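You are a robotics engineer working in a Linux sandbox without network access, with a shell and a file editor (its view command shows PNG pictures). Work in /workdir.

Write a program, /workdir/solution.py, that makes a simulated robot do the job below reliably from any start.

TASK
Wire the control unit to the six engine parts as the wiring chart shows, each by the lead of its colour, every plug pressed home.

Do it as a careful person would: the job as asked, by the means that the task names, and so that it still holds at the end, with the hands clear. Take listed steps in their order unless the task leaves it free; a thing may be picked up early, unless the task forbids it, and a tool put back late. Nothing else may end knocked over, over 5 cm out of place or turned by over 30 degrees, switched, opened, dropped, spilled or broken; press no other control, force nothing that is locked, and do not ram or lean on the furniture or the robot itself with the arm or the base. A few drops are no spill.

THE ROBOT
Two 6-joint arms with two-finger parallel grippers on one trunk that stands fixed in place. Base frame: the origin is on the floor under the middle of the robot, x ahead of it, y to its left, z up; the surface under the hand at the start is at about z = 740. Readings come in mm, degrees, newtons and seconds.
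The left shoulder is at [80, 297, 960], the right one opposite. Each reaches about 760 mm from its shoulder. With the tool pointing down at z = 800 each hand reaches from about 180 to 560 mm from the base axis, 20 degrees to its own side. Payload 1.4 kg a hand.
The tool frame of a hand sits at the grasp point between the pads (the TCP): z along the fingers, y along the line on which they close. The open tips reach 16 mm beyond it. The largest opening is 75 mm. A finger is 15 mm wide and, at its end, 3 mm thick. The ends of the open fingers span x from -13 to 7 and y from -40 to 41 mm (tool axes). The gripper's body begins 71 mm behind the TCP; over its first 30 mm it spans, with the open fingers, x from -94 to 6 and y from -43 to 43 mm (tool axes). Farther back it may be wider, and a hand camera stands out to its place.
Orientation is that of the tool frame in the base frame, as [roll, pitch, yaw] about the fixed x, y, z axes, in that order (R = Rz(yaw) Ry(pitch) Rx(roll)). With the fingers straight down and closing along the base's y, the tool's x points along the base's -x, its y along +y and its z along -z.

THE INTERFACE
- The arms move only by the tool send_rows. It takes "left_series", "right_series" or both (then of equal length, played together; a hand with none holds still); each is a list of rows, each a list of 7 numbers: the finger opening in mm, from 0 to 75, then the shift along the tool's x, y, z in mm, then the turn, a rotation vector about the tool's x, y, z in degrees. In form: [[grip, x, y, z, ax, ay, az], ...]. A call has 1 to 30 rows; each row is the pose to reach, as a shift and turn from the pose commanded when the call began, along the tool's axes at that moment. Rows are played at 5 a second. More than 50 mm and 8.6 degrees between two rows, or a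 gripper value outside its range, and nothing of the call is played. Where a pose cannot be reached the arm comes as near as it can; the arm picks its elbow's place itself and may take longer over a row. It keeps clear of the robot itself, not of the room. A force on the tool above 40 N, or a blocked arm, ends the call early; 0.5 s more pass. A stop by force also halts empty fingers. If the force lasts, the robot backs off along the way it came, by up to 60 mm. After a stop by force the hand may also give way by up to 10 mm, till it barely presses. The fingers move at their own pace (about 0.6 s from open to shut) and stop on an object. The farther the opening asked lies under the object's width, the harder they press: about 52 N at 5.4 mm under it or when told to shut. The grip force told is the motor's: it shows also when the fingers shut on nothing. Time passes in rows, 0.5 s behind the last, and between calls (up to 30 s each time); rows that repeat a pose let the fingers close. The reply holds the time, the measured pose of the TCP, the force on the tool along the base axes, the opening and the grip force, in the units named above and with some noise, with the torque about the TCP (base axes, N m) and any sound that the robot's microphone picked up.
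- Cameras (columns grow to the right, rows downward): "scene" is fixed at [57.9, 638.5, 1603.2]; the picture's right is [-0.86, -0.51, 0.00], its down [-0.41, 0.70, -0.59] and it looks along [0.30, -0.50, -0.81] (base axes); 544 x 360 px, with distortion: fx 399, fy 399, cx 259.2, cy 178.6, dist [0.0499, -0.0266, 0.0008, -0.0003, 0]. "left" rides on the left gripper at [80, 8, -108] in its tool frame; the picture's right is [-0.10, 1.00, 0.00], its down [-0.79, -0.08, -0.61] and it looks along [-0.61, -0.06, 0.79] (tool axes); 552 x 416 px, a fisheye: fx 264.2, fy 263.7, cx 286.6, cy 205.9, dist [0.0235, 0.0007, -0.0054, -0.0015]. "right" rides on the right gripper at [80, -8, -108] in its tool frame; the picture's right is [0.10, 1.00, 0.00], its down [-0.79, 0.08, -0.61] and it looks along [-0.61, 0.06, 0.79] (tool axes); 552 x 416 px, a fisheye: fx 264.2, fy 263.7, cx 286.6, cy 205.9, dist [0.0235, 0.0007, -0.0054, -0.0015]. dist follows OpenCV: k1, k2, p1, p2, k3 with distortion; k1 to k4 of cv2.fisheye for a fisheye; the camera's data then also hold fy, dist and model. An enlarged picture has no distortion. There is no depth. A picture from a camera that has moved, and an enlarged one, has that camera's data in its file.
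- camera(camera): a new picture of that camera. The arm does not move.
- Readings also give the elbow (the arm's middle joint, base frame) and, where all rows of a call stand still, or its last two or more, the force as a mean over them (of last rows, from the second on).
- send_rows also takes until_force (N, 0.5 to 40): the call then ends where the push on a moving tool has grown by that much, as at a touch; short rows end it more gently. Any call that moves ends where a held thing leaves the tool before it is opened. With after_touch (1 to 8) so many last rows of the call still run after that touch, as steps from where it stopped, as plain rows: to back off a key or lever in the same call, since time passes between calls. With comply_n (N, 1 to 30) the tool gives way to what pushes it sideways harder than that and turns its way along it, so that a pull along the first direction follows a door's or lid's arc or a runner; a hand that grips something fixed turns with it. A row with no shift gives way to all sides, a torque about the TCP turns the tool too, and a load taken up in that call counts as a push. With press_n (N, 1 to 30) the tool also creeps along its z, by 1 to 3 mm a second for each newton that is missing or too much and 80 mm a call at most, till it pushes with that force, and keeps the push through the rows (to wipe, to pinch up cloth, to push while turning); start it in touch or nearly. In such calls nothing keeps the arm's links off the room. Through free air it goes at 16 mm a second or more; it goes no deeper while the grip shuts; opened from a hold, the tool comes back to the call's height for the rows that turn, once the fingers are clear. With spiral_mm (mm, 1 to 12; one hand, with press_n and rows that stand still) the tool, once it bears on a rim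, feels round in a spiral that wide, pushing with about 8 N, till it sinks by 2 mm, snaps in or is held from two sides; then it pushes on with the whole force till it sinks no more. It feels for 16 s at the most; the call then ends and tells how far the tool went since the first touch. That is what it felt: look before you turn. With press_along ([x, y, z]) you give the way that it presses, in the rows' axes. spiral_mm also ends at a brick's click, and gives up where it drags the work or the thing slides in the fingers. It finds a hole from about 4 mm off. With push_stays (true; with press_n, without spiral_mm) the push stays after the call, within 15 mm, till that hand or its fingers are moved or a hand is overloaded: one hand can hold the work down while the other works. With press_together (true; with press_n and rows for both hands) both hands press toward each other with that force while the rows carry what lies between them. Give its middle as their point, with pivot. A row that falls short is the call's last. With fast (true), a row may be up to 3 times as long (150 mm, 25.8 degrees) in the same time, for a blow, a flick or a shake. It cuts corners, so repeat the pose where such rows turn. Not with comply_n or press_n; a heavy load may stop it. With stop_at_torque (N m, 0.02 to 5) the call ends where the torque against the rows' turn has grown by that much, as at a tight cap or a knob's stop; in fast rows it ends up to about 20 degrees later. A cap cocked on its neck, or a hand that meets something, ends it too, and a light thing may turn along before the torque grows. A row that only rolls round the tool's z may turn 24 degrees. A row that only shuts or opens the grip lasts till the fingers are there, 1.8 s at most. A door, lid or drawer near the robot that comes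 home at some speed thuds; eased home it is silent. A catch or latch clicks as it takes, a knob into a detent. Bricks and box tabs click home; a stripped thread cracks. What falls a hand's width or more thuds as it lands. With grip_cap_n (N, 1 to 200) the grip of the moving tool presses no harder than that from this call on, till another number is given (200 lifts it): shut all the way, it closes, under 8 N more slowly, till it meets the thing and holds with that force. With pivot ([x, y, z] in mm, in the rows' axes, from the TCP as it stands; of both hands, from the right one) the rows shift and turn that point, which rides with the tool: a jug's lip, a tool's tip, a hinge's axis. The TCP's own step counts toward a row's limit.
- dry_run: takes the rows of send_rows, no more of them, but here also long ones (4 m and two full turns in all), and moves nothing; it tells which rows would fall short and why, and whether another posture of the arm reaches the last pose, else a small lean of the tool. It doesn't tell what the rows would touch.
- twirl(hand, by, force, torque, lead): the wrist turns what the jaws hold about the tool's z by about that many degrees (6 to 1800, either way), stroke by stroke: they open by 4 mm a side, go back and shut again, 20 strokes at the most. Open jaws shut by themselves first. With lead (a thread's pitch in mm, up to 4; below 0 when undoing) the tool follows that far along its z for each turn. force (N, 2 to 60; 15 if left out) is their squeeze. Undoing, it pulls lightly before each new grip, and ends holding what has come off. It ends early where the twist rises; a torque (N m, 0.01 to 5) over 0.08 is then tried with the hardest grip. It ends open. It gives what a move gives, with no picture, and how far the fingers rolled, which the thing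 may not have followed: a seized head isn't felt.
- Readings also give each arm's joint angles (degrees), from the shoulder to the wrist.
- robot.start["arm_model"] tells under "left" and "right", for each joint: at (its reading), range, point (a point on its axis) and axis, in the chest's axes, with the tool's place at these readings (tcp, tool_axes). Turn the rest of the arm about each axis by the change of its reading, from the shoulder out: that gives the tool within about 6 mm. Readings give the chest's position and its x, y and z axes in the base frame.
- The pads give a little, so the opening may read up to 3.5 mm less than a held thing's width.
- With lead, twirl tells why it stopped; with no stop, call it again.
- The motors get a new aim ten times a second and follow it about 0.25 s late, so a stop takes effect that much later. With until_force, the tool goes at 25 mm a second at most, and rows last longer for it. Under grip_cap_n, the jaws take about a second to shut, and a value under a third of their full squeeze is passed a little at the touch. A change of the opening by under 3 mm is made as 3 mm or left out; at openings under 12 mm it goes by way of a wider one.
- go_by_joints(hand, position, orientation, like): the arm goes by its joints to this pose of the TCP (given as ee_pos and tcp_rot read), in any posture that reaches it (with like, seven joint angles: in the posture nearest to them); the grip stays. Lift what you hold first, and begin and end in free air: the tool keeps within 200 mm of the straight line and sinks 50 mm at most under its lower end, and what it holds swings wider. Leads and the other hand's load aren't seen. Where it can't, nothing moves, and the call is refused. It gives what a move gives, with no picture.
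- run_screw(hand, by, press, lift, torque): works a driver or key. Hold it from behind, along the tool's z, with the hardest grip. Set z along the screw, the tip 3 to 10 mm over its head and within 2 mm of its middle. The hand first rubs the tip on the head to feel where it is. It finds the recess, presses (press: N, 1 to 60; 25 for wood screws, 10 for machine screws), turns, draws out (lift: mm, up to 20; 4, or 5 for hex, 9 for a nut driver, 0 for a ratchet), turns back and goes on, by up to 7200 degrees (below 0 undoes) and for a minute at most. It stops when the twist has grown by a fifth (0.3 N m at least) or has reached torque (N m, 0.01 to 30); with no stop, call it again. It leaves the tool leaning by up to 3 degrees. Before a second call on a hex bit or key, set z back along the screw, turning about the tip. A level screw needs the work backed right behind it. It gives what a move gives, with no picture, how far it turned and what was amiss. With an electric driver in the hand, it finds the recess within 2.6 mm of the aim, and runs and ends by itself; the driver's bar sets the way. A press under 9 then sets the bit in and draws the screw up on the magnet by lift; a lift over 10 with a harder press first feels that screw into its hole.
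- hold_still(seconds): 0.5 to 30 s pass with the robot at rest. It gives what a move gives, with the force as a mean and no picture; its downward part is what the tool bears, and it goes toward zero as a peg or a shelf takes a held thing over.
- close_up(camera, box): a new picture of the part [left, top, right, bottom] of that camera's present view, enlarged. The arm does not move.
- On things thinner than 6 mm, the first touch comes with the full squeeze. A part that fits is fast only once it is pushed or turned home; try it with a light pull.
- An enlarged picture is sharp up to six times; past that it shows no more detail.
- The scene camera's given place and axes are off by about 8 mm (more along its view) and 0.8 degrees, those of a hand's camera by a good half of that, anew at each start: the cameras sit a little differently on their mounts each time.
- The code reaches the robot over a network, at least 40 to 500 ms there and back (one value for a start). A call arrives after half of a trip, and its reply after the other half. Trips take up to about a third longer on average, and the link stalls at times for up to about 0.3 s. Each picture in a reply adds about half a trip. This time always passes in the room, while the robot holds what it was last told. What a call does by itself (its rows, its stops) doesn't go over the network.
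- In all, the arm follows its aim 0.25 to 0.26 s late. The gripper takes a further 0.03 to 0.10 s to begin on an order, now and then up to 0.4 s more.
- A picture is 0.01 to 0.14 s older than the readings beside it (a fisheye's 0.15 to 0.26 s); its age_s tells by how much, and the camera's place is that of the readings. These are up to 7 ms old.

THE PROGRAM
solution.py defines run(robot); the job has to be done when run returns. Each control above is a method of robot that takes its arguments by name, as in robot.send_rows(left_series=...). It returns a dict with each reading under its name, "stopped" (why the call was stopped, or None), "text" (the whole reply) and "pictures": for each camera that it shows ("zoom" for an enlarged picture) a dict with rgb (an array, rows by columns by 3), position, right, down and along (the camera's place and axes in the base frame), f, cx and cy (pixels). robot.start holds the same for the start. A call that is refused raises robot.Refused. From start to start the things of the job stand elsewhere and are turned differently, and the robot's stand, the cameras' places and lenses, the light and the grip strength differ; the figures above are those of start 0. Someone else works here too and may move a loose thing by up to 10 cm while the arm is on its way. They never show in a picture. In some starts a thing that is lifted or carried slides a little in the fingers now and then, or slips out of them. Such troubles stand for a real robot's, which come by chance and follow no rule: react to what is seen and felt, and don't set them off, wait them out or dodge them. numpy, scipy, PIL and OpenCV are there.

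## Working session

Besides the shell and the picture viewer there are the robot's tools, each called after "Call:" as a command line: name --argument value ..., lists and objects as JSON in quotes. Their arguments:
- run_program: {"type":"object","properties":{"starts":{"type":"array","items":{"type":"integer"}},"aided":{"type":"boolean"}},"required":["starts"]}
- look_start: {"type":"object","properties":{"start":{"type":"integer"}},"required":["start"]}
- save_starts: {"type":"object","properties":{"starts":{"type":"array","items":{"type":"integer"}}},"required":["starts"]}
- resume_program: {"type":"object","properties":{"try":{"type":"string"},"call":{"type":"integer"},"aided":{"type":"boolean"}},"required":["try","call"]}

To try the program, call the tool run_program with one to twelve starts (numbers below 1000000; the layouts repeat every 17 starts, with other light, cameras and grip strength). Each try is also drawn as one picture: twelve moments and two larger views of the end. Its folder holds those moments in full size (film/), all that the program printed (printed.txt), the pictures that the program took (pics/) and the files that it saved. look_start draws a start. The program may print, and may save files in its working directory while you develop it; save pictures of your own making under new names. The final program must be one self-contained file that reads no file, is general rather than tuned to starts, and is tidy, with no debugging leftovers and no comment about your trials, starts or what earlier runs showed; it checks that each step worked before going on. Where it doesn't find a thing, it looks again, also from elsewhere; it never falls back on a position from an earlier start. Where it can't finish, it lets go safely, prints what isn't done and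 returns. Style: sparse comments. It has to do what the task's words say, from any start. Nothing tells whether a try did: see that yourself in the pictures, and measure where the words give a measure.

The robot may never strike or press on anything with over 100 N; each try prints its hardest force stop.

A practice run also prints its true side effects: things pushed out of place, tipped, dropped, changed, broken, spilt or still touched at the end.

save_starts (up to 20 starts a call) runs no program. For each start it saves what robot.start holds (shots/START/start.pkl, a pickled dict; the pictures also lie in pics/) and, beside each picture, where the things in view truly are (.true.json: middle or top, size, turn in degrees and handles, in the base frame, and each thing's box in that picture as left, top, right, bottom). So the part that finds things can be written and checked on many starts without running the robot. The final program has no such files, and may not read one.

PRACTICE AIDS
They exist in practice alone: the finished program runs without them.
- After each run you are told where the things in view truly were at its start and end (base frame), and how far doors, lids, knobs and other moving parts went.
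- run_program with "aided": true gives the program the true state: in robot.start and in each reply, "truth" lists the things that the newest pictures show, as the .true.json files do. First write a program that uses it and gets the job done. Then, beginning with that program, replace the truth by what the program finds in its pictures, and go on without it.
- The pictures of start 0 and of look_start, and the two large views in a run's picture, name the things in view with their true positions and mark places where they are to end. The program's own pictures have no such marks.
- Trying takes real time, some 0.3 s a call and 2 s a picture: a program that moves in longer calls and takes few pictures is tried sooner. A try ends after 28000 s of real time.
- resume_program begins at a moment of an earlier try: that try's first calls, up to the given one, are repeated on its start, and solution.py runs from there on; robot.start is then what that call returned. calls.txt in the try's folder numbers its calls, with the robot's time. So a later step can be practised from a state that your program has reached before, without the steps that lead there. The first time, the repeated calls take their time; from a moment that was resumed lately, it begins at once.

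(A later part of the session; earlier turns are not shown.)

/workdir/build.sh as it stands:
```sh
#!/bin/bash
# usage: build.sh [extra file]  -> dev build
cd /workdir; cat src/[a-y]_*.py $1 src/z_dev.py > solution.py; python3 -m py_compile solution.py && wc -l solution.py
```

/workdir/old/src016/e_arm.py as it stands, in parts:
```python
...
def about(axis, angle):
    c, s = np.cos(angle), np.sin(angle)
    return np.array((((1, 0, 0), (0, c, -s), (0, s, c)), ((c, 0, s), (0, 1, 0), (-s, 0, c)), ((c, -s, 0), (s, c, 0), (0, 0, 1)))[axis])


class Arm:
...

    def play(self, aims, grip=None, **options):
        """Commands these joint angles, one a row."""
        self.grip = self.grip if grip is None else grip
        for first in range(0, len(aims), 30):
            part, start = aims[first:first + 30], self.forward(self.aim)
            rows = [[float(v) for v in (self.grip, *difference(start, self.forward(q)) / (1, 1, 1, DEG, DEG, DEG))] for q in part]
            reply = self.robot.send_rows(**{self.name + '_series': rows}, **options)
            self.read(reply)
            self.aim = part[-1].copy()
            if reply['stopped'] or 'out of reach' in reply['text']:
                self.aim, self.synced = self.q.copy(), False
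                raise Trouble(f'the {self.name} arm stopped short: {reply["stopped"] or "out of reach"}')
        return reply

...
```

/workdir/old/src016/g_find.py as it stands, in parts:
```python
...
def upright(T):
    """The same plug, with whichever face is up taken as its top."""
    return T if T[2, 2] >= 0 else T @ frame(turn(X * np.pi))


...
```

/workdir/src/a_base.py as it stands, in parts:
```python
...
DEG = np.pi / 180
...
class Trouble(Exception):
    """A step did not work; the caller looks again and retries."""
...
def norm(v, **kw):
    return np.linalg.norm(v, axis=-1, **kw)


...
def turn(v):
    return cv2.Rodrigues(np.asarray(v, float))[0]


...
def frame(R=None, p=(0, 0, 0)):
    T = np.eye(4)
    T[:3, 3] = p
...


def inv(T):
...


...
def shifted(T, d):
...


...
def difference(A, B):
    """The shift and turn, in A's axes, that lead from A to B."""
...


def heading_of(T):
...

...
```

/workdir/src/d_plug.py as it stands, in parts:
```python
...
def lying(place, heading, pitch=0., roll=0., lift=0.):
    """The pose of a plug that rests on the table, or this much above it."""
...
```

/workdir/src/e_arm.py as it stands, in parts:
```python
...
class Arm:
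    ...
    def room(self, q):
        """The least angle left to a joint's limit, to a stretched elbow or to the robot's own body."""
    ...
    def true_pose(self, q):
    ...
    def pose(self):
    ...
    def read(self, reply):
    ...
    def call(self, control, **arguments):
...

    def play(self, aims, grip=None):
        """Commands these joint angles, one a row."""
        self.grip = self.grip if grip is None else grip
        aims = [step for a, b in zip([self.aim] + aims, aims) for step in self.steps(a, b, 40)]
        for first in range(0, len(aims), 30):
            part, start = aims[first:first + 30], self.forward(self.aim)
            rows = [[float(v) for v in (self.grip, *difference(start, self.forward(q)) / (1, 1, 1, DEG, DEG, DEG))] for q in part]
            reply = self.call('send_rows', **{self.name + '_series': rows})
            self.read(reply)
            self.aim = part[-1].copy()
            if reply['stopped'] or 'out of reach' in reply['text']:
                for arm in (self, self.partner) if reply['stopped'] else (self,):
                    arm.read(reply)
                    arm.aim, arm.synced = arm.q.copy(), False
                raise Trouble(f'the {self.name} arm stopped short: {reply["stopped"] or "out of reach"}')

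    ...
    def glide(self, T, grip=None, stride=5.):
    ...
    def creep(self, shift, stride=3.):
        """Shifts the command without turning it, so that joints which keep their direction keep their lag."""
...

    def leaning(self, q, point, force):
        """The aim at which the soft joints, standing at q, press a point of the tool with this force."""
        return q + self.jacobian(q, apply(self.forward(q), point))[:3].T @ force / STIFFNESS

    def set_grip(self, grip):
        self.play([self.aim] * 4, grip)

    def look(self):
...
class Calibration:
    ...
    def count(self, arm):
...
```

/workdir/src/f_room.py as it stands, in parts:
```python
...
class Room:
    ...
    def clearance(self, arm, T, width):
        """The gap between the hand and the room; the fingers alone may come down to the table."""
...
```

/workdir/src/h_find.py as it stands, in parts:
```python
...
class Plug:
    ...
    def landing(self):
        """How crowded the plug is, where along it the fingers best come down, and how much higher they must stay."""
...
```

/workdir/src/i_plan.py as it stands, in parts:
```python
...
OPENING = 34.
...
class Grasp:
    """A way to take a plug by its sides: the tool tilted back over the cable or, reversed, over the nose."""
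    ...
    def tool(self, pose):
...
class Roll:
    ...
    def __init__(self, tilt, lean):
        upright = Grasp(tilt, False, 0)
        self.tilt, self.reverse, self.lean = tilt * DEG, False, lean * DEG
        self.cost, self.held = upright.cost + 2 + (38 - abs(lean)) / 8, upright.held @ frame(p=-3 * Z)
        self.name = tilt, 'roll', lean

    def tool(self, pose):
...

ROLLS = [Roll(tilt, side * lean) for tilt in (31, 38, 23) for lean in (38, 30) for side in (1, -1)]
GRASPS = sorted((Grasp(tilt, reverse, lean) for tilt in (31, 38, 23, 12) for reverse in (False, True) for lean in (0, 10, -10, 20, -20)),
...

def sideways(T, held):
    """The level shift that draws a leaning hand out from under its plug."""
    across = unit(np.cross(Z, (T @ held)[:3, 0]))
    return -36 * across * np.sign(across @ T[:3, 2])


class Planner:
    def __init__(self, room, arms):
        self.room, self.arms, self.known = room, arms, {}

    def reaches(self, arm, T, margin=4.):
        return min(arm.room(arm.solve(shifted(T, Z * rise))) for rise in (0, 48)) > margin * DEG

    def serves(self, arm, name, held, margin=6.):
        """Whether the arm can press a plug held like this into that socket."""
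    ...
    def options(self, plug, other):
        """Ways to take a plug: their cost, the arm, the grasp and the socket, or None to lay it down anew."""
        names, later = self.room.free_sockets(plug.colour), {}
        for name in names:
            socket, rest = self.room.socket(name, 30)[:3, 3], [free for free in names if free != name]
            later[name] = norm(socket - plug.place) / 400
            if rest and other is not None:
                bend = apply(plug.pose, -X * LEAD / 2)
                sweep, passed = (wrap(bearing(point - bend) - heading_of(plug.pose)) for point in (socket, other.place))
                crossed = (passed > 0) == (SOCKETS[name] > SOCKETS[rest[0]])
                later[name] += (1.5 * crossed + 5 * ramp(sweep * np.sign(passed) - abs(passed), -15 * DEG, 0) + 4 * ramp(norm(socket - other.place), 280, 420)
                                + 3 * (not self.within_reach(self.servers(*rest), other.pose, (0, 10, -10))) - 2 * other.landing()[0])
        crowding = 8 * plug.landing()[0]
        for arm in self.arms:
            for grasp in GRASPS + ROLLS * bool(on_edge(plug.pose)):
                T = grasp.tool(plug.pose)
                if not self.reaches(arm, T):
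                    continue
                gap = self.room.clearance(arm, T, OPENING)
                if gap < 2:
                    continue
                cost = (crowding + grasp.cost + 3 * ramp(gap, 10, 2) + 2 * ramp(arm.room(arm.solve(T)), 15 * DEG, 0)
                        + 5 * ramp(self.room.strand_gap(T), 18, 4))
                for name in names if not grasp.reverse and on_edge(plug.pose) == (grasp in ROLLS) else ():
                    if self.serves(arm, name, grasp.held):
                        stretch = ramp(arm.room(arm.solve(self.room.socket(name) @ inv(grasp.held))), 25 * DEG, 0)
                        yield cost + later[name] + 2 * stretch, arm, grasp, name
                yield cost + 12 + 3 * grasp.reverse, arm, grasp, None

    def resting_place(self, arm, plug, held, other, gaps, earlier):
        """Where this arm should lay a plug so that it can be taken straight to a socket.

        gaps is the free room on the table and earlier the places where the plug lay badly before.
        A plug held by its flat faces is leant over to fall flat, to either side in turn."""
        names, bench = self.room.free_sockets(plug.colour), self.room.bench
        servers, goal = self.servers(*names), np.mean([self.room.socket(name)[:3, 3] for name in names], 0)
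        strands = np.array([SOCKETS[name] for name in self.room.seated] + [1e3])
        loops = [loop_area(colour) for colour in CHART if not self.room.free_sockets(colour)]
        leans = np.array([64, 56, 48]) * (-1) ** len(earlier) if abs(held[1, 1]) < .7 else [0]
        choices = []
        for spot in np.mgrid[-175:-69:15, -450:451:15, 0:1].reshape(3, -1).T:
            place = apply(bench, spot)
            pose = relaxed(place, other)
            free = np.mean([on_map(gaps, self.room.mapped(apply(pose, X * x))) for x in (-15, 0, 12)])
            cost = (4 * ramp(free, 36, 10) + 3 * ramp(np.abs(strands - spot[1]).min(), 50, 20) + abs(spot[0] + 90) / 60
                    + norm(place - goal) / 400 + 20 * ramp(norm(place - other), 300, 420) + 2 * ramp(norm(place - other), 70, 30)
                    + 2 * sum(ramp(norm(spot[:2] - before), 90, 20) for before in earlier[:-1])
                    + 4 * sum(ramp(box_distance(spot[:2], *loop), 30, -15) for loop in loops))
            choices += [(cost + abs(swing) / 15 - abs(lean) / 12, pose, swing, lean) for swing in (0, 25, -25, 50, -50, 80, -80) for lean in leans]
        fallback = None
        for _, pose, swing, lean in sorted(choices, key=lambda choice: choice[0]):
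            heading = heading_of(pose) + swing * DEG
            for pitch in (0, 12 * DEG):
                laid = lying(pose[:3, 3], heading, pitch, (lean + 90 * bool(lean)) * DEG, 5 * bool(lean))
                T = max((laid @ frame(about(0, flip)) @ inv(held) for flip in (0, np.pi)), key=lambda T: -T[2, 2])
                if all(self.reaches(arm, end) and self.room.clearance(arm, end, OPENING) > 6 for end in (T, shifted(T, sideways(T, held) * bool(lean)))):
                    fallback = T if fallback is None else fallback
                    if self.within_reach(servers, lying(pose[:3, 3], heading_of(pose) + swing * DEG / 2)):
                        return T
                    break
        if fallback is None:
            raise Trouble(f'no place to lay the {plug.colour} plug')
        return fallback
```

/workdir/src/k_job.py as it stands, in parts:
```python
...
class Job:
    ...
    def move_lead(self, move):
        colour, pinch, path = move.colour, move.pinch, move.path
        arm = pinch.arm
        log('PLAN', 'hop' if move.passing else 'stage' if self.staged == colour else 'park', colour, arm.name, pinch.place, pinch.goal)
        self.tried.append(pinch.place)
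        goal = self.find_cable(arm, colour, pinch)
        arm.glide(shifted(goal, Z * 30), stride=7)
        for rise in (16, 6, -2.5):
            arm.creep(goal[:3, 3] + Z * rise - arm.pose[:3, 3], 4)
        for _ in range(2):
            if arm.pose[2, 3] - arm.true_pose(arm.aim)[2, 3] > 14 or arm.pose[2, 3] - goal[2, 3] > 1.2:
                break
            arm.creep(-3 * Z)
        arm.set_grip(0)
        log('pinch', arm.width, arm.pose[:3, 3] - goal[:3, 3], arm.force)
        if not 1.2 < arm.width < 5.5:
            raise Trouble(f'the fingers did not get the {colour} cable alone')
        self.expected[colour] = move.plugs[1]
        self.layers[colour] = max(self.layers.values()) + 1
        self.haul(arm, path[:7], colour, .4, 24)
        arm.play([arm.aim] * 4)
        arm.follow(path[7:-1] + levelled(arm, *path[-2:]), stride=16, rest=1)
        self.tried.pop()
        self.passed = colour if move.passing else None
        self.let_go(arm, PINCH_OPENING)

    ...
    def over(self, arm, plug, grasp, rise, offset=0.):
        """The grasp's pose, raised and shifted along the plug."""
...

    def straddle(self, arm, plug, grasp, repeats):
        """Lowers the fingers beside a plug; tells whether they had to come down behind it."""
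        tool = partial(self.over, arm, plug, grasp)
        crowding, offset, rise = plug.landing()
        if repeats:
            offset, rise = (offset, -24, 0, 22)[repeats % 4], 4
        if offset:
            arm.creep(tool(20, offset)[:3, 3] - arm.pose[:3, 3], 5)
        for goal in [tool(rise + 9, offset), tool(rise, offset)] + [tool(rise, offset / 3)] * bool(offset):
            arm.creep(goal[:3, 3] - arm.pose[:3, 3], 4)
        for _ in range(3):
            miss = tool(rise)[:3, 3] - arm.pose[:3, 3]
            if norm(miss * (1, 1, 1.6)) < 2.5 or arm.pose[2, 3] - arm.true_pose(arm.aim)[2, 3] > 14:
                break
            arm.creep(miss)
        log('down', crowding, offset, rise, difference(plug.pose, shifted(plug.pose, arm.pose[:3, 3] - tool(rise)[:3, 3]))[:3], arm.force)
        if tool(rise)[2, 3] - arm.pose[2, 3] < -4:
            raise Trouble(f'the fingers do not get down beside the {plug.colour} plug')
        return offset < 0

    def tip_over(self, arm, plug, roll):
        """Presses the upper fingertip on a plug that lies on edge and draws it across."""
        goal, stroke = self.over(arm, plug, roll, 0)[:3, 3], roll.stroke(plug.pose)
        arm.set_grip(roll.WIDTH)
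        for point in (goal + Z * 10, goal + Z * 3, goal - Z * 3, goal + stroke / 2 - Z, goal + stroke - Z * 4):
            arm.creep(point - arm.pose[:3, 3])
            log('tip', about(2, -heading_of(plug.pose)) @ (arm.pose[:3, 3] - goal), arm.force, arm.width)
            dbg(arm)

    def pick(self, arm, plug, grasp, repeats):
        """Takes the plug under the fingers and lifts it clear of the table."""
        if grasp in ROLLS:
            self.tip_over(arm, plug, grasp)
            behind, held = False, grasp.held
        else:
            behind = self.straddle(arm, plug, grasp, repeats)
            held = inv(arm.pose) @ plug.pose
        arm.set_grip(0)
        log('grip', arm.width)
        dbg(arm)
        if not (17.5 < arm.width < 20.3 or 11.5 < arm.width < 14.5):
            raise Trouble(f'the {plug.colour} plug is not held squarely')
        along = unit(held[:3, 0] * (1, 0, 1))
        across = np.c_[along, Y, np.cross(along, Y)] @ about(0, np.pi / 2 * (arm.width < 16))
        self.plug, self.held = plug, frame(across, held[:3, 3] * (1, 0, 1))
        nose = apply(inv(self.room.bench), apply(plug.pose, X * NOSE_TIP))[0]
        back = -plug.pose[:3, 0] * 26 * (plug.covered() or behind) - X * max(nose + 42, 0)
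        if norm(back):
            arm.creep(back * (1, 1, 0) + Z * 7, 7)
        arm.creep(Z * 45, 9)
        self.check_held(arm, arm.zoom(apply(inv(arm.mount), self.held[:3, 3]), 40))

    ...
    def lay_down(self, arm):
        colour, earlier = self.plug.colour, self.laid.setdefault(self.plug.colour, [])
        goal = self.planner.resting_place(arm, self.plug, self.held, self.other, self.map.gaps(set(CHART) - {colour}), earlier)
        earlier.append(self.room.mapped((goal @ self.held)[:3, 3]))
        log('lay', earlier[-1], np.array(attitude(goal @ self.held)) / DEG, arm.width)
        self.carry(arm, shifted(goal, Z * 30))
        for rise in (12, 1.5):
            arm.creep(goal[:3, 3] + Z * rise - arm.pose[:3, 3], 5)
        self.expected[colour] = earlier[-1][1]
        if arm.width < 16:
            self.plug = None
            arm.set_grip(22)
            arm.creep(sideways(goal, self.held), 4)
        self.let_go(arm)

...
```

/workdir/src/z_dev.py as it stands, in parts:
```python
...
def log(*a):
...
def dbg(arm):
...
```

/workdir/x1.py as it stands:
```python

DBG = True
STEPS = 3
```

View /workdir/v/m.png

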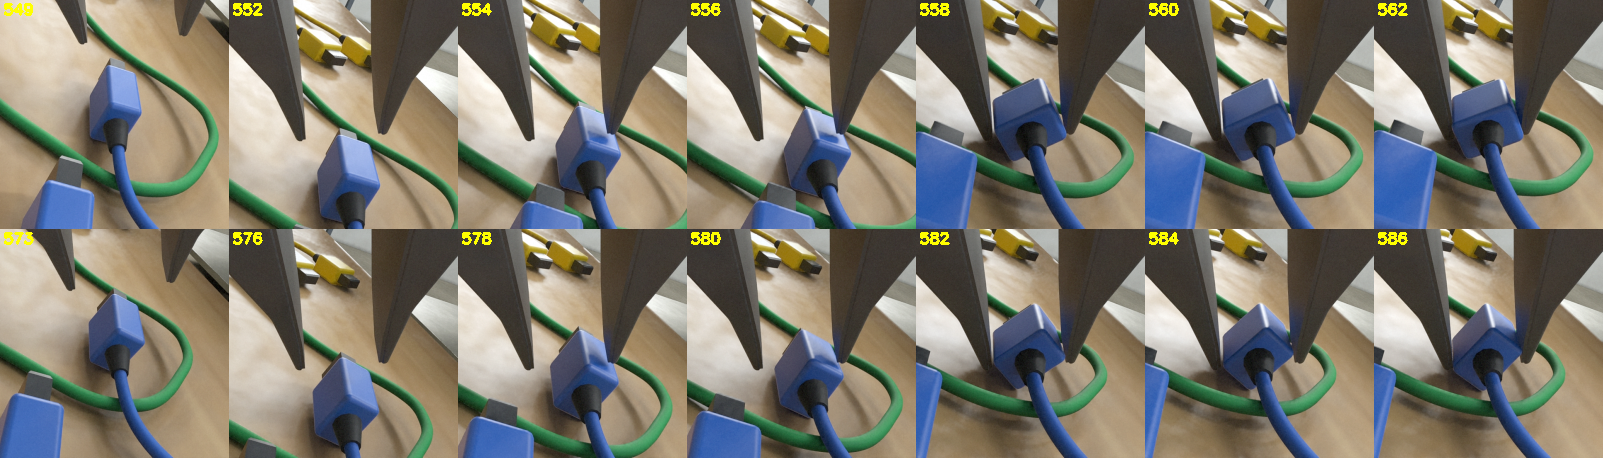

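```bash
cd /workdir && python3 - <<'EOF'
def sub(f,a,b):
    s=open(f).read(); assert s.count(a)==1,(f,a,s.count(a)); open(f,'w').write(s.replace(a,b))
sub('src/e_arm.py','''    def play(self, aims, grip=None):''','''    def play(self, aims, grip=None, **options):''')
sub('src/e_arm.py',"reply = self.call('send_rows', **{self.name + '_series': rows})","reply = self.call('send_rows', **{self.name + '_series': rows}, **options)")
sub('src/e_arm.py','''    def set_grip(self, grip):
        self.play([self.aim] * 4, grip)
''','''    def set_grip(self, grip, force=200):
        self.play([self.aim] * 4, grip, grip_cap_n=force)
''')
sub('src/i_plan.py','''        upright = Grasp(tilt, False, 0)
        self.tilt, self.reverse, self.lean = tilt * DEG, False, lean * DEG
        self.cost, self.held = upright.cost + 2 + (38 - abs(lean)) / 8, upright.held @ frame(p=-3 * Z)
''','''        self.upright = Grasp(tilt, False, 0)
        self.tilt, self.reverse, self.lean = tilt * DEG, False, lean * DEG
        self.cost, self.held = self.upright.cost + 1 + (42 - abs(lean)) / 8, self.upright.held
''')
sub('src/i_plan.py',"for lean in (38, 30) for side","for lean in (42, 36, 30) for side")
sub('src/i_plan.py','''                T = grasp.tool(plug.pose)
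                if not self.reaches(arm, T):
                    continue
                gap = self.room.clearance(arm, T, OPENING)
''','''                T = grasp.tool(plug.pose)
                poses = [T, grasp.upright.tool(plug.pose)] if grasp in ROLLS else [T]
                if not all(self.reaches(arm, pose) for pose in poses):
                    continue
                gap = min(self.room.clearance(arm, pose, OPENING) for pose in poses)
''')
sub('src/k_job.py','''        """Presses the upper fingertip on a plug that lies on edge and draws it across."""''','''        """Tips a plug that lies on edge into the jaws and, holding it lightly, lays it flat."""''')
sub('src/k_job.py','''            dbg(arm)

''','''        dbg(arm)
        arm.set_grip(0, 3)
        log('light', arm.width)
        if arm.width < 18:
            raise Trouble(f'the {plug.colour} plug did not tip over')
        plug.pose = lying(plug.place + stroke * .6, heading_of(plug.pose))
        arm.creep(Z * 5)
        arm.glide(self.over(arm, plug, roll.upright, 9), stride=12)
        dbg(arm)
        for rise in (2, -2):
            arm.creep(Z * (roll.upright.tool(plug.pose)[2, 3] + rise - arm.pose[2, 3]))
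        log('flat', arm.width, arm.pose[:3, 3] - roll.upright.tool(plug.pose)[:3, 3], arm.force)
        dbg(arm)

''')
EOF
./build.sh x1.py
```

```text
2295 solution.py
```

Call:
resume_program --try "031_start62" --call 530

```text
start 62: the program ran to its end; ended at 1245 s after 145 calls; force stops 0; side effects: none; picture: runs/033_start62/film.png
truly, at the start (base frame, mm): blue lead middle [486.0, -127.0, 781.0]; blue plug middle [438.0, -32.0, 747.0], turned 29.0 degrees; blue plug middle [478.0, -10.0, 747.0], turned 29.0 degrees; red lead middle [387.0, -37.0, 743.0]; red plug middle [397.0, 93.0, 747.0], turned -14.0 degrees; red plug middle [442.0, 81.0, 747.0], turned -14.0 degrees; yellow lead middle [332.0, -221.0, 743.0]; yellow plug middle [259.0, -113.0, 747.0], turned 24.0 degrees; yellow plug middle [301.0, -94.0, 747.0], turned 24.0 degrees; green lead middle [313.0, 415.0, 743.0]; green plug middle [252.0, 300.0, 747.0], turned 162.0 degrees; green plug middle [296.0, 286.0, 747.0], turned 162.0 degrees; orange lead middle [270.0, 162.0, 743.0]; orange plug middle [263.0, 32.0, 747.0], turned -173.0 degrees; orange plug middle [308.0, 38.0, 747.0], turned -173.0 degrees; white lead middle [467.0, 362.0, 769.0]
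truly, at the end (base frame, mm): blue lead middle [416.0, 327.0, 781.0]; blue plug middle [479.0, 356.0, 788.0], turned -90.0 degrees; blue plug middle [479.0, 190.0, 788.0], turned 89.0 degrees; red lead middle [381.0, 298.0, 764.0]; red plug middle [479.0, 452.0, 788.0], turned -90.0 degrees; red plug middle [479.0, 150.0, 788.0], turned -90.0 degrees; yellow lead middle [332.0, -221.0, 743.0]; yellow plug middle [259.0, -113.0, 747.0], turned 24.0 degrees; yellow plug middle [301.0, -95.0, 747.0], turned 23.0 degrees; green lead middle [355.0, 9.0, 749.0]; green plug middle [372.0, -131.0, 747.0], turned -158.0 degrees; green plug middle [475.0, -61.0, 747.0], turned -134.0 degrees; orange lead middle [422.0, -426.0, 745.0]; orange plug middle [295.0, -475.0, 747.0], turned -80.0 degrees; orange plug middle [295.0, -414.0, 747.0], turned -81.0 degrees; white lead middle [283.0, 631.0, 744.0]
Not done: green plug in socket OXYGEN, yellow plug in socket 3, green plug in socket 4, orange plug in socket 5, white plug in socket 6, yellow plug in socket CRANK, white plug in socket COIL, orange plug in socket THROTTLE.
```

```bash
cd /workdir; grep -v "inspect\|bench\|sight" runs/033_start62/out.txt | cut -c1-150 | head -90
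```

```text
[530] STEP blue
[534] best 3.39 AIR
[534] PLAN blue [-111.41   27.23] -98.57 left (12 False 0) AIR 3.39
[539] best 7.65 1
[539] PLAN blue [-148.71  -30.75] -95.51 left (31 False 0) 1 7.65
[544] best 9.59 1
[544] PLAN blue [-150.76  -38.23] -103.88 left (23 roll -30) 1 9.59
[551] tip [ 2.11  1.86 13.99] [-0.2  0.   2.4] 23.9
[552] tip [-0.65  0.69  3.81] [-0.1 -0.9  1.9] 23.9
[553] tip [0.68 0.64 3.09] [ 0.9 -0.4  4.4] 23.9
[554] tip [ -0.8  -16.25  -3.69] [ 4.5 -2.4  3.5] 23.8
[555] tip [ -0.27 -17.22  -3.73] [ 3.6 -0.9  4.5] 23.8
[557] light 22.8
[562] flat 19.8 [ 0.17 -0.91  4.29] [0.  1.3 2.9]
[564] grip 19.2
[567] held 0.32 0.35 0.32 [ 2.64  0.43 -0.28 -0.    1.23 -0.04] 19.2
[576] held 0.63 0.57 0.83 [-3.35  0.22 -0.2   0.14  8.34 -0.66] 19.2
[576] nose [-72.49  -7.35  -4.27] [ 0.3   8.95 -0.54] [ 0.2 -0.3  1.6]
[579] held 0.47 0.95 0.95 [ 0.22 -0.04 -0.    0.02 -0.45 -0.01] 19.2
[579] nose [-34.24  -3.2    5.85] [ 0.4  -1.12  0.14] [-2.5 -0.7  0.6]
[581] held 0.53 0.91 0.91 [-0.1   0.02  0.04 -0.03 -0.02  0.07] 19.2
[581] nose [-25.65  -1.43  -1.34] [ 0.77 -0.7   0.37] [-3.  -0.1 -0.3]
[583] held 0.54 0.91 0.91 [ 0.2   0.01 -0.08  0.02 -0.03  0.14] 19.2
[583] nose [-9.8  -2.26  1.39] [ 0.58 -1.31  0.56] [-3.   0.2  0.9]
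[585] held 0.56 0.95 0.95 [-0.08  0.03  0.04  0.   -0.02  0.  ] 19.2
[585] nose [-4.39 -0.82  0.92] [ 0.58 -1.22  0.46] [-4.2  0.6  0.4]
[586] touch [ 1.24 -0.12 -1.16]
[587] press 5 [ 5.46 -0.    1.49] [-8.6  1.4  1.4] False
[588] held 0.56 0.94 0.94 [ 0.26 -0.02 -0.11  0.03 -0.07  0.08] 19.2
[588] nose [5.05 0.07 0.33] [ 0.3  -1.68  0.62] [-8.6  1.4  1.4]
[589] HEARD snap
[589] press 22.0 [ 6.06  0.5  -0.92] [-2.8 -0.5  2.2] snap
[591] SEATED 1
[591] STEP blue
[594] best 2.16 AIR
[594] PLAN blue [-128.28   35.61] -115.56 left (23 False 0) AIR 2.16
[599] best 12.0 None
[599] PLAN blue [-128.38   32.65] -118.5 left (31 False 0) None 12.0
[609] down 0.0 0 0.0 [0.53 1.96 1.34] [-4.6  1.2  7.3]
[610] grip 13.1
[613] held 0.23 0.81 0.81 [-1.96  1.22 -0.75  0.35 -0.23 -1.56] 13.1
[613] lay [-85.   0.] [-14.01  12.   -26.  ] 13.1
[626] STEP blue
[629] best 2.42 AIR
[629] PLAN blue [-93.33  -2.31] -40.64 left (31 roll 42) AIR 2.42
[636] tip [-4.27 -0.59  8.27] [-2.3  1.4  3.1] 23.6
[637] tip [-0.89  1.84  1.79] [-1.5  1.6  1.9] 23.6
[638] tip [3.47 1.46 1.32] [-0.6  2.1  2.3] 23.6
[639] tip [5.34 4.81 1.07] [ 0.1 -0.9  2.2] 23.6
[640] tip [ 3.89 13.97 -1.02] [ 0.3 -2.2  3.8] 23.6
[642] light 21.5
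[647] flat 19.8 [ 5.58 -2.95  2.45] [-0.8  0.1  2.2]
[649] grip 19.0
[652] held 0.72 0.18 0.97 [-5.78  0.83 -2.11 -0.02  1.02 -0.06] 19.0
[658] held 0.6 0.9 0.9 [-0.13 -0.05 -0.05 -0.1   0.3  -0.45] 19.0
[658] nose [-67.92  10.71  -1.63] [-0.48  0.93 -0.59] [-0.5 -0.3  1.4]
[661] held 0.6 0.94 0.94 [ 0.01  0.03  0.02  0.1  -0.05 -0.01] 19.0
[661] nose [-33.03  11.14   0.08] [-0.12 -0.69 -0.  ] [-2.2  0.4 -0.3]
[663] held 0.59 0.87 0.87 [-0.12  0.03  0.1  -0.32 -0.01  0.06] 19.0
[663] nose [-22.75   4.1    1.4 ] [-0.43 -0.71  0.06] [-3.8  0.4 -0.3]
[665] held 0.59 0.96 0.96 [ 0.03 -0.01  0.   -0.17  0.17 -0.01] 19.0
[665] nose [-13.63   3.48  -0.12] [-0.59 -0.54  0.04] [-2.7 -0.2  0. ]
[667] held 0.6 0.98 0.98 [ 0.01 -0.03  0.   -0.12 -0.08 -0.02] 19.0
[667] nose [-2.86  1.15 -1.72] [-0.63 -0.51  0.07] [-2.6  0.4 -0.3]
[668] touch [2.05 0.02 0.14]
[669] press 5 [ 3.49 -1.02  0.86] [-7.7  0.4 -0.7] False
[670] held 0.6 0.95 0.95 [ 0.09  0.03 -0.05 -0.07  0.    0.04] 19.0
[670] nose [ 3.85 -1.45  0.37] [-0.43 -0.89  0.07] [-7.7  0.4 -0.7]
[671] HEARD snap
[671] press 22.0 [ 6.15  1.07 -0.41] [-0.4  0.3  0.6] snap
[673] SEATED AIR
[675] cpu 13.79
```

```bash
cd /workdir && python3 - <<'EOF'
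def sub(f,a,b):
    s=open(f).read(); assert s.count(a)==1,(f,a,s.count(a)); open(f,'w').write(s.replace(a,b))
s=open('src/i_plan.py').read()
a=s.index("def sideways"); b=s.index("class Planner"); s=s[:a]+s[b:]
open('src/i_plan.py','w').write(s)
sub('src/i_plan.py','''lay badly before.
        A plug held by its flat faces is leant over to fall flat, to either side in turn."""''','''lay badly before."""''')
sub('src/i_plan.py','''        leans = np.array([64, 56, 48]) * (-1) ** len(earlier) if abs(held[1, 1]) < .7 else [0]
''','')
sub('src/i_plan.py',"choices += [(cost + abs(swing) / 15 - abs(lean) / 12, pose, swing, lean) for swing in (0, 25, -25, 50, -50, 80, -80) for lean in leans]",
 "choices += [(cost + abs(swing) / 15, pose, swing) for swing in (0, 25, -25, 50, -50, 80, -80)]")
sub('src/i_plan.py',"for _, pose, swing, lean in sorted(","for _, pose, swing in sorted(")
sub('src/i_plan.py',"laid = lying(pose[:3, 3], heading, pitch, (lean + 90 * bool(lean)) * DEG, 5 * bool(lean))","laid = lying(pose[:3, 3], heading, pitch, np.pi / 2 * (abs(held[1, 1]) < .7))")
sub('src/i_plan.py',"if all(self.reaches(arm, end) and self.room.clearance(arm, end, OPENING) > 6 for end in (T, shifted(T, sideways(T, held) * bool(lean)))):","if self.reaches(arm, T) and self.room.clearance(arm, T, OPENING) > 6:")
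sub('src/k_job.py','''        if arm.width < 16:
            self.plug = None
            arm.set_grip(22)
            arm.creep(sideways(goal, self.held), 4)
''','')
s=open('src/k_job.py').read()
a=s.index("    def straddle(self"); b=s.index("        arm.set_grip(0)\n        log('grip'")
s=s[:a]+'''    def straddle(self, arm, plug, grasp, repeats):
        """Lowers the fingers beside a plug; tells whether they had to come down behind it."""
        tool = partial(self.over, arm, plug, grasp)
        crowding, offset, rise = plug.landing()
        if repeats:
            offset, rise = (offset, -24, 0, 22)[repeats % 4], 4
        if offset:
            arm.creep(tool(20, offset)[:3, 3] - arm.pose[:3, 3], 5)
        for goal in [tool(rise + 9, offset), tool(rise, offset)] + [tool(rise, offset / 3)] * bool(offset):
            arm.creep(goal[:3, 3] - arm.pose[:3, 3], 4)
        arm.settle(tool(rise)[:3, 3])
        log('down', crowding, offset, rise, difference(plug.pose, shifted(plug.pose, arm.pose[:3, 3] - tool(rise)[:3, 3]))[:3], arm.force)
        if tool(rise)[2, 3] - arm.pose[2, 3] < -4:
            raise Trouble(f'the fingers do not get down beside the {plug.colour} plug')
        return offset < 0

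    def tip_over(self, arm, plug, roll):
        """Tips a plug that lies on edge into the jaws and, holding it lightly, lays it flat."""
        goal, stroke, heading = self.over(arm, plug, roll, 0)[:3, 3], roll.stroke(plug.pose), heading_of(plug.pose)
        arm.set_grip(roll.WIDTH)
        for point in (goal + Z * 12, goal + Z * 7, goal + Z * 3, goal - Z * 3, goal + stroke / 2 - Z, goal + stroke - Z * 4):
            arm.creep(point - arm.pose[:3, 3])
            log('tip', about(2, -heading) @ (arm.pose[:3, 3] - goal), arm.force, arm.width)
        dbg(arm)
        arm.set_grip(0, 3)
        log('light', arm.width)
        if arm.width < 18:
            raise Trouble(f'the {plug.colour} plug did not tip over')
        plug.pose = lying((arm.pose @ roll.held)[:3, 3], heading)
        arm.creep(Z * 5)
        arm.glide(self.over(arm, plug, roll.upright, 9), stride=12)
        plug.pose = lying((arm.pose @ roll.held)[:3, 3], heading)
        arm.settle(roll.upright.tool(plug.pose)[:3, 3] - Z)
        log('flat', arm.width, arm.pose[:3, 3] - roll.upright.tool(plug.pose)[:3, 3], arm.force)
        plug.pose = lying((arm.pose @ roll.held)[:3, 3], heading)
        dbg(arm)

    def pick(self, arm, plug, grasp, repeats):
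        """Takes the plug under the fingers and lifts it clear of the table."""
        behind = False
        if grasp in ROLLS:
            self.tip_over(arm, plug, grasp)
        else:
            behind = self.straddle(arm, plug, grasp, repeats)
        held = inv(arm.pose) @ plug.pose
'''+s[b:]
s=s.replace("        log('grip', arm.width)\n        dbg(arm)\n","        log('grip', arm.width)\n")
open('src/k_job.py','w').write(s)
sub('src/e_arm.py','''    def leaning(self''','''    def settle(self, point):
        """Creeps on down to a point, unless something is in the way."""
        for _ in range(3):
            miss = point - self.pose[:3, 3]
            if norm(miss * (1, 1, 1.6)) < 2.5 or self.pose[2, 3] - self.true_pose(self.aim)[2, 3] > 14:
                break
            self.creep(miss)

    def leaning(self''')
EOF
./build.sh; cat dev.py | head -50
```

```text
2283 solution.py
import glob,pickle,json,os,sys,time
for _f in sorted(glob.glob('/workdir/src/[a-y]_*.py')): exec(compile(open(_f).read(),_f,'exec'))
np.set_printoptions(suppress=True,linewidth=200,precision=2)
from mont import mont
class Fake:
    def __init__(s,start): s.start=start
def start_of(n): return pickle.load(open(f'/workdir/shots/{n}/start.pkl','rb'))
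def draw(view,pts,col=(255,0,255),im=None,r=18):
    if im is None: im=np.clip(view.rgb[...,::-1],0,255).astype(np.uint8).copy()
    for u in view.project(pts):
        if np.abs(u).max()<3000: cv2.circle(im,(int(u[0]*16),int(u[1]*16)),r,col,-1,cv2.LINE_AA,4)
    return im
def eul(T): return Rotation.from_matrix(T[:3,:3]).as_euler('xyz',degrees=True)
def label(im,t):
    im=im[::-1,::-1].copy(); cv2.putText(im,str(t),(4,18),0,.6,(0,255,255),2); return im
def log(*a): print(*[round(float(v), 2) if isinstance(v, (float, np.floating)) else v for v in a])
_z=open('/workdir/src/z_dev.py').read(); exec(_z[_z.index('def _load'):_z.index('class Recorder')]); exec(_z[_z.index('def _r('):_z.index('def log')])
def log(*a): print(*[_r(v) for v in a])
def load(d):
    d=glob.glob(f'/workdir/runs/{d}')[0]; return (d,*_load(d))
def picture(d,i,calls):
    (k,p),=calls[i][2]['pictures'].items(); p=dict(p); p['rgb']=cv2.imread(p['file'])[...,::-1].copy(); return k,p
class Replay:
    class Refused(Exception): pass
    class End(BaseException): pass
    def __init__(s,d,stop=None): s.d,s.start,s.calls=load(d); s.i=0; s.stop=stop or len(s.calls)
    def __getattr__(s,name):
        def call(**kw):
            if s.i>=s.stop or s.calls[s.i][0]!=name: raise s.End(f'{s.i} {name}')
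            r=dict(s.calls[s.i][2])
            if r.get('pictures') and name in('camera','close_up'): k,p=picture(s.d,s.i,s.calls); r['pictures']={k:p}
            s.i+=1
            if 'refused' in r: raise s.Refused(r['refused'])
            return r
        return call

def views(d):
    d,start,calls=load(d); rb=Fake(start); arms={h:Arm(rb,h) for h in('left','right')}
    def gen():
        for i,(n,kw,r) in enumerate(calls):
            if n in('camera','close_up'): yield i,View(picture(d,i,calls)[1],arms[kw['camera']])
            elif 'left_width' in r:
                for a in arms.values(): a.read(r)
    return arms,gen()
def truth(s):
    out={}
    for c in('left','right','scene'):
        j=json.load(open(f'/workdir/shots/{s}/pics/000_{c}.true.json'))
        for t in (j if isinstance(j,list) else j['things']):
            if 'plug' in t['name']: out[(t['name'].split()[0],*np.round(t['centre'][:2]))]=t
```

```bash
cd /workdir && ls && wc -l src/* solution.py && cat build.sh && cat resume.txt && cat x1.py
```

```text
__pycache__
at.sh
ba.pkl
build.sh
colours.pkl
dev.py
exp
flat.pkl
ins.py
key.sh
last.sh
maps.py
mkstates.py
mont.py
old
pics
pics.py
resume.txt
rng.sh
runs
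shots
sim.py
solution.py
src
start0
summ.py
t1.py
t10.py
t11.py
t12.py
t13.py
t14.py
t15.py
t16.py
t17.py
t18.py
t19.py
t2.py
t20.py
t21.py
t22.py
t23.py
t24.py
t25.py
t26.py
t27.py
t28.py
t29.py
t3.py
t30.py
t31.py
t32.py
t33.py
t34.py
t35.py
t36.py
t37.py
t38.py
t39.py
t4.py
t40.py
t41.py
t42.py
t43.py
t44.py
t45.py
t46.py
t5.py
t50.py
t51.py
t52.py
t6.py
t7.py
t8.py
t9.py
v
x1.py
x2.py
x3.py
x4.py
   142 src/a_base.py
   215 src/b_view.py
   100 src/c_bench.py
   141 src/d_plug.py
   272 src/e_arm.py
   101 src/f_room.py
   121 src/g_map.py
    63 src/h_find.py
   169 src/i_plan.py
   269 src/j_lay.py
   602 src/k_job.py
    88 src/z_dev.py
  2283 solution.py
  4566 total
#!/bin/bash
# usage: build.sh [extra file]  -> dev build
cd /workdir; cat src/[a-y]_*.py $1 src/z_dev.py > solution.py; python3 -m py_compile solution.py && wc -l solution.py
031_start62 530
031_start79 510

DBG = True
STEPS = 3
```

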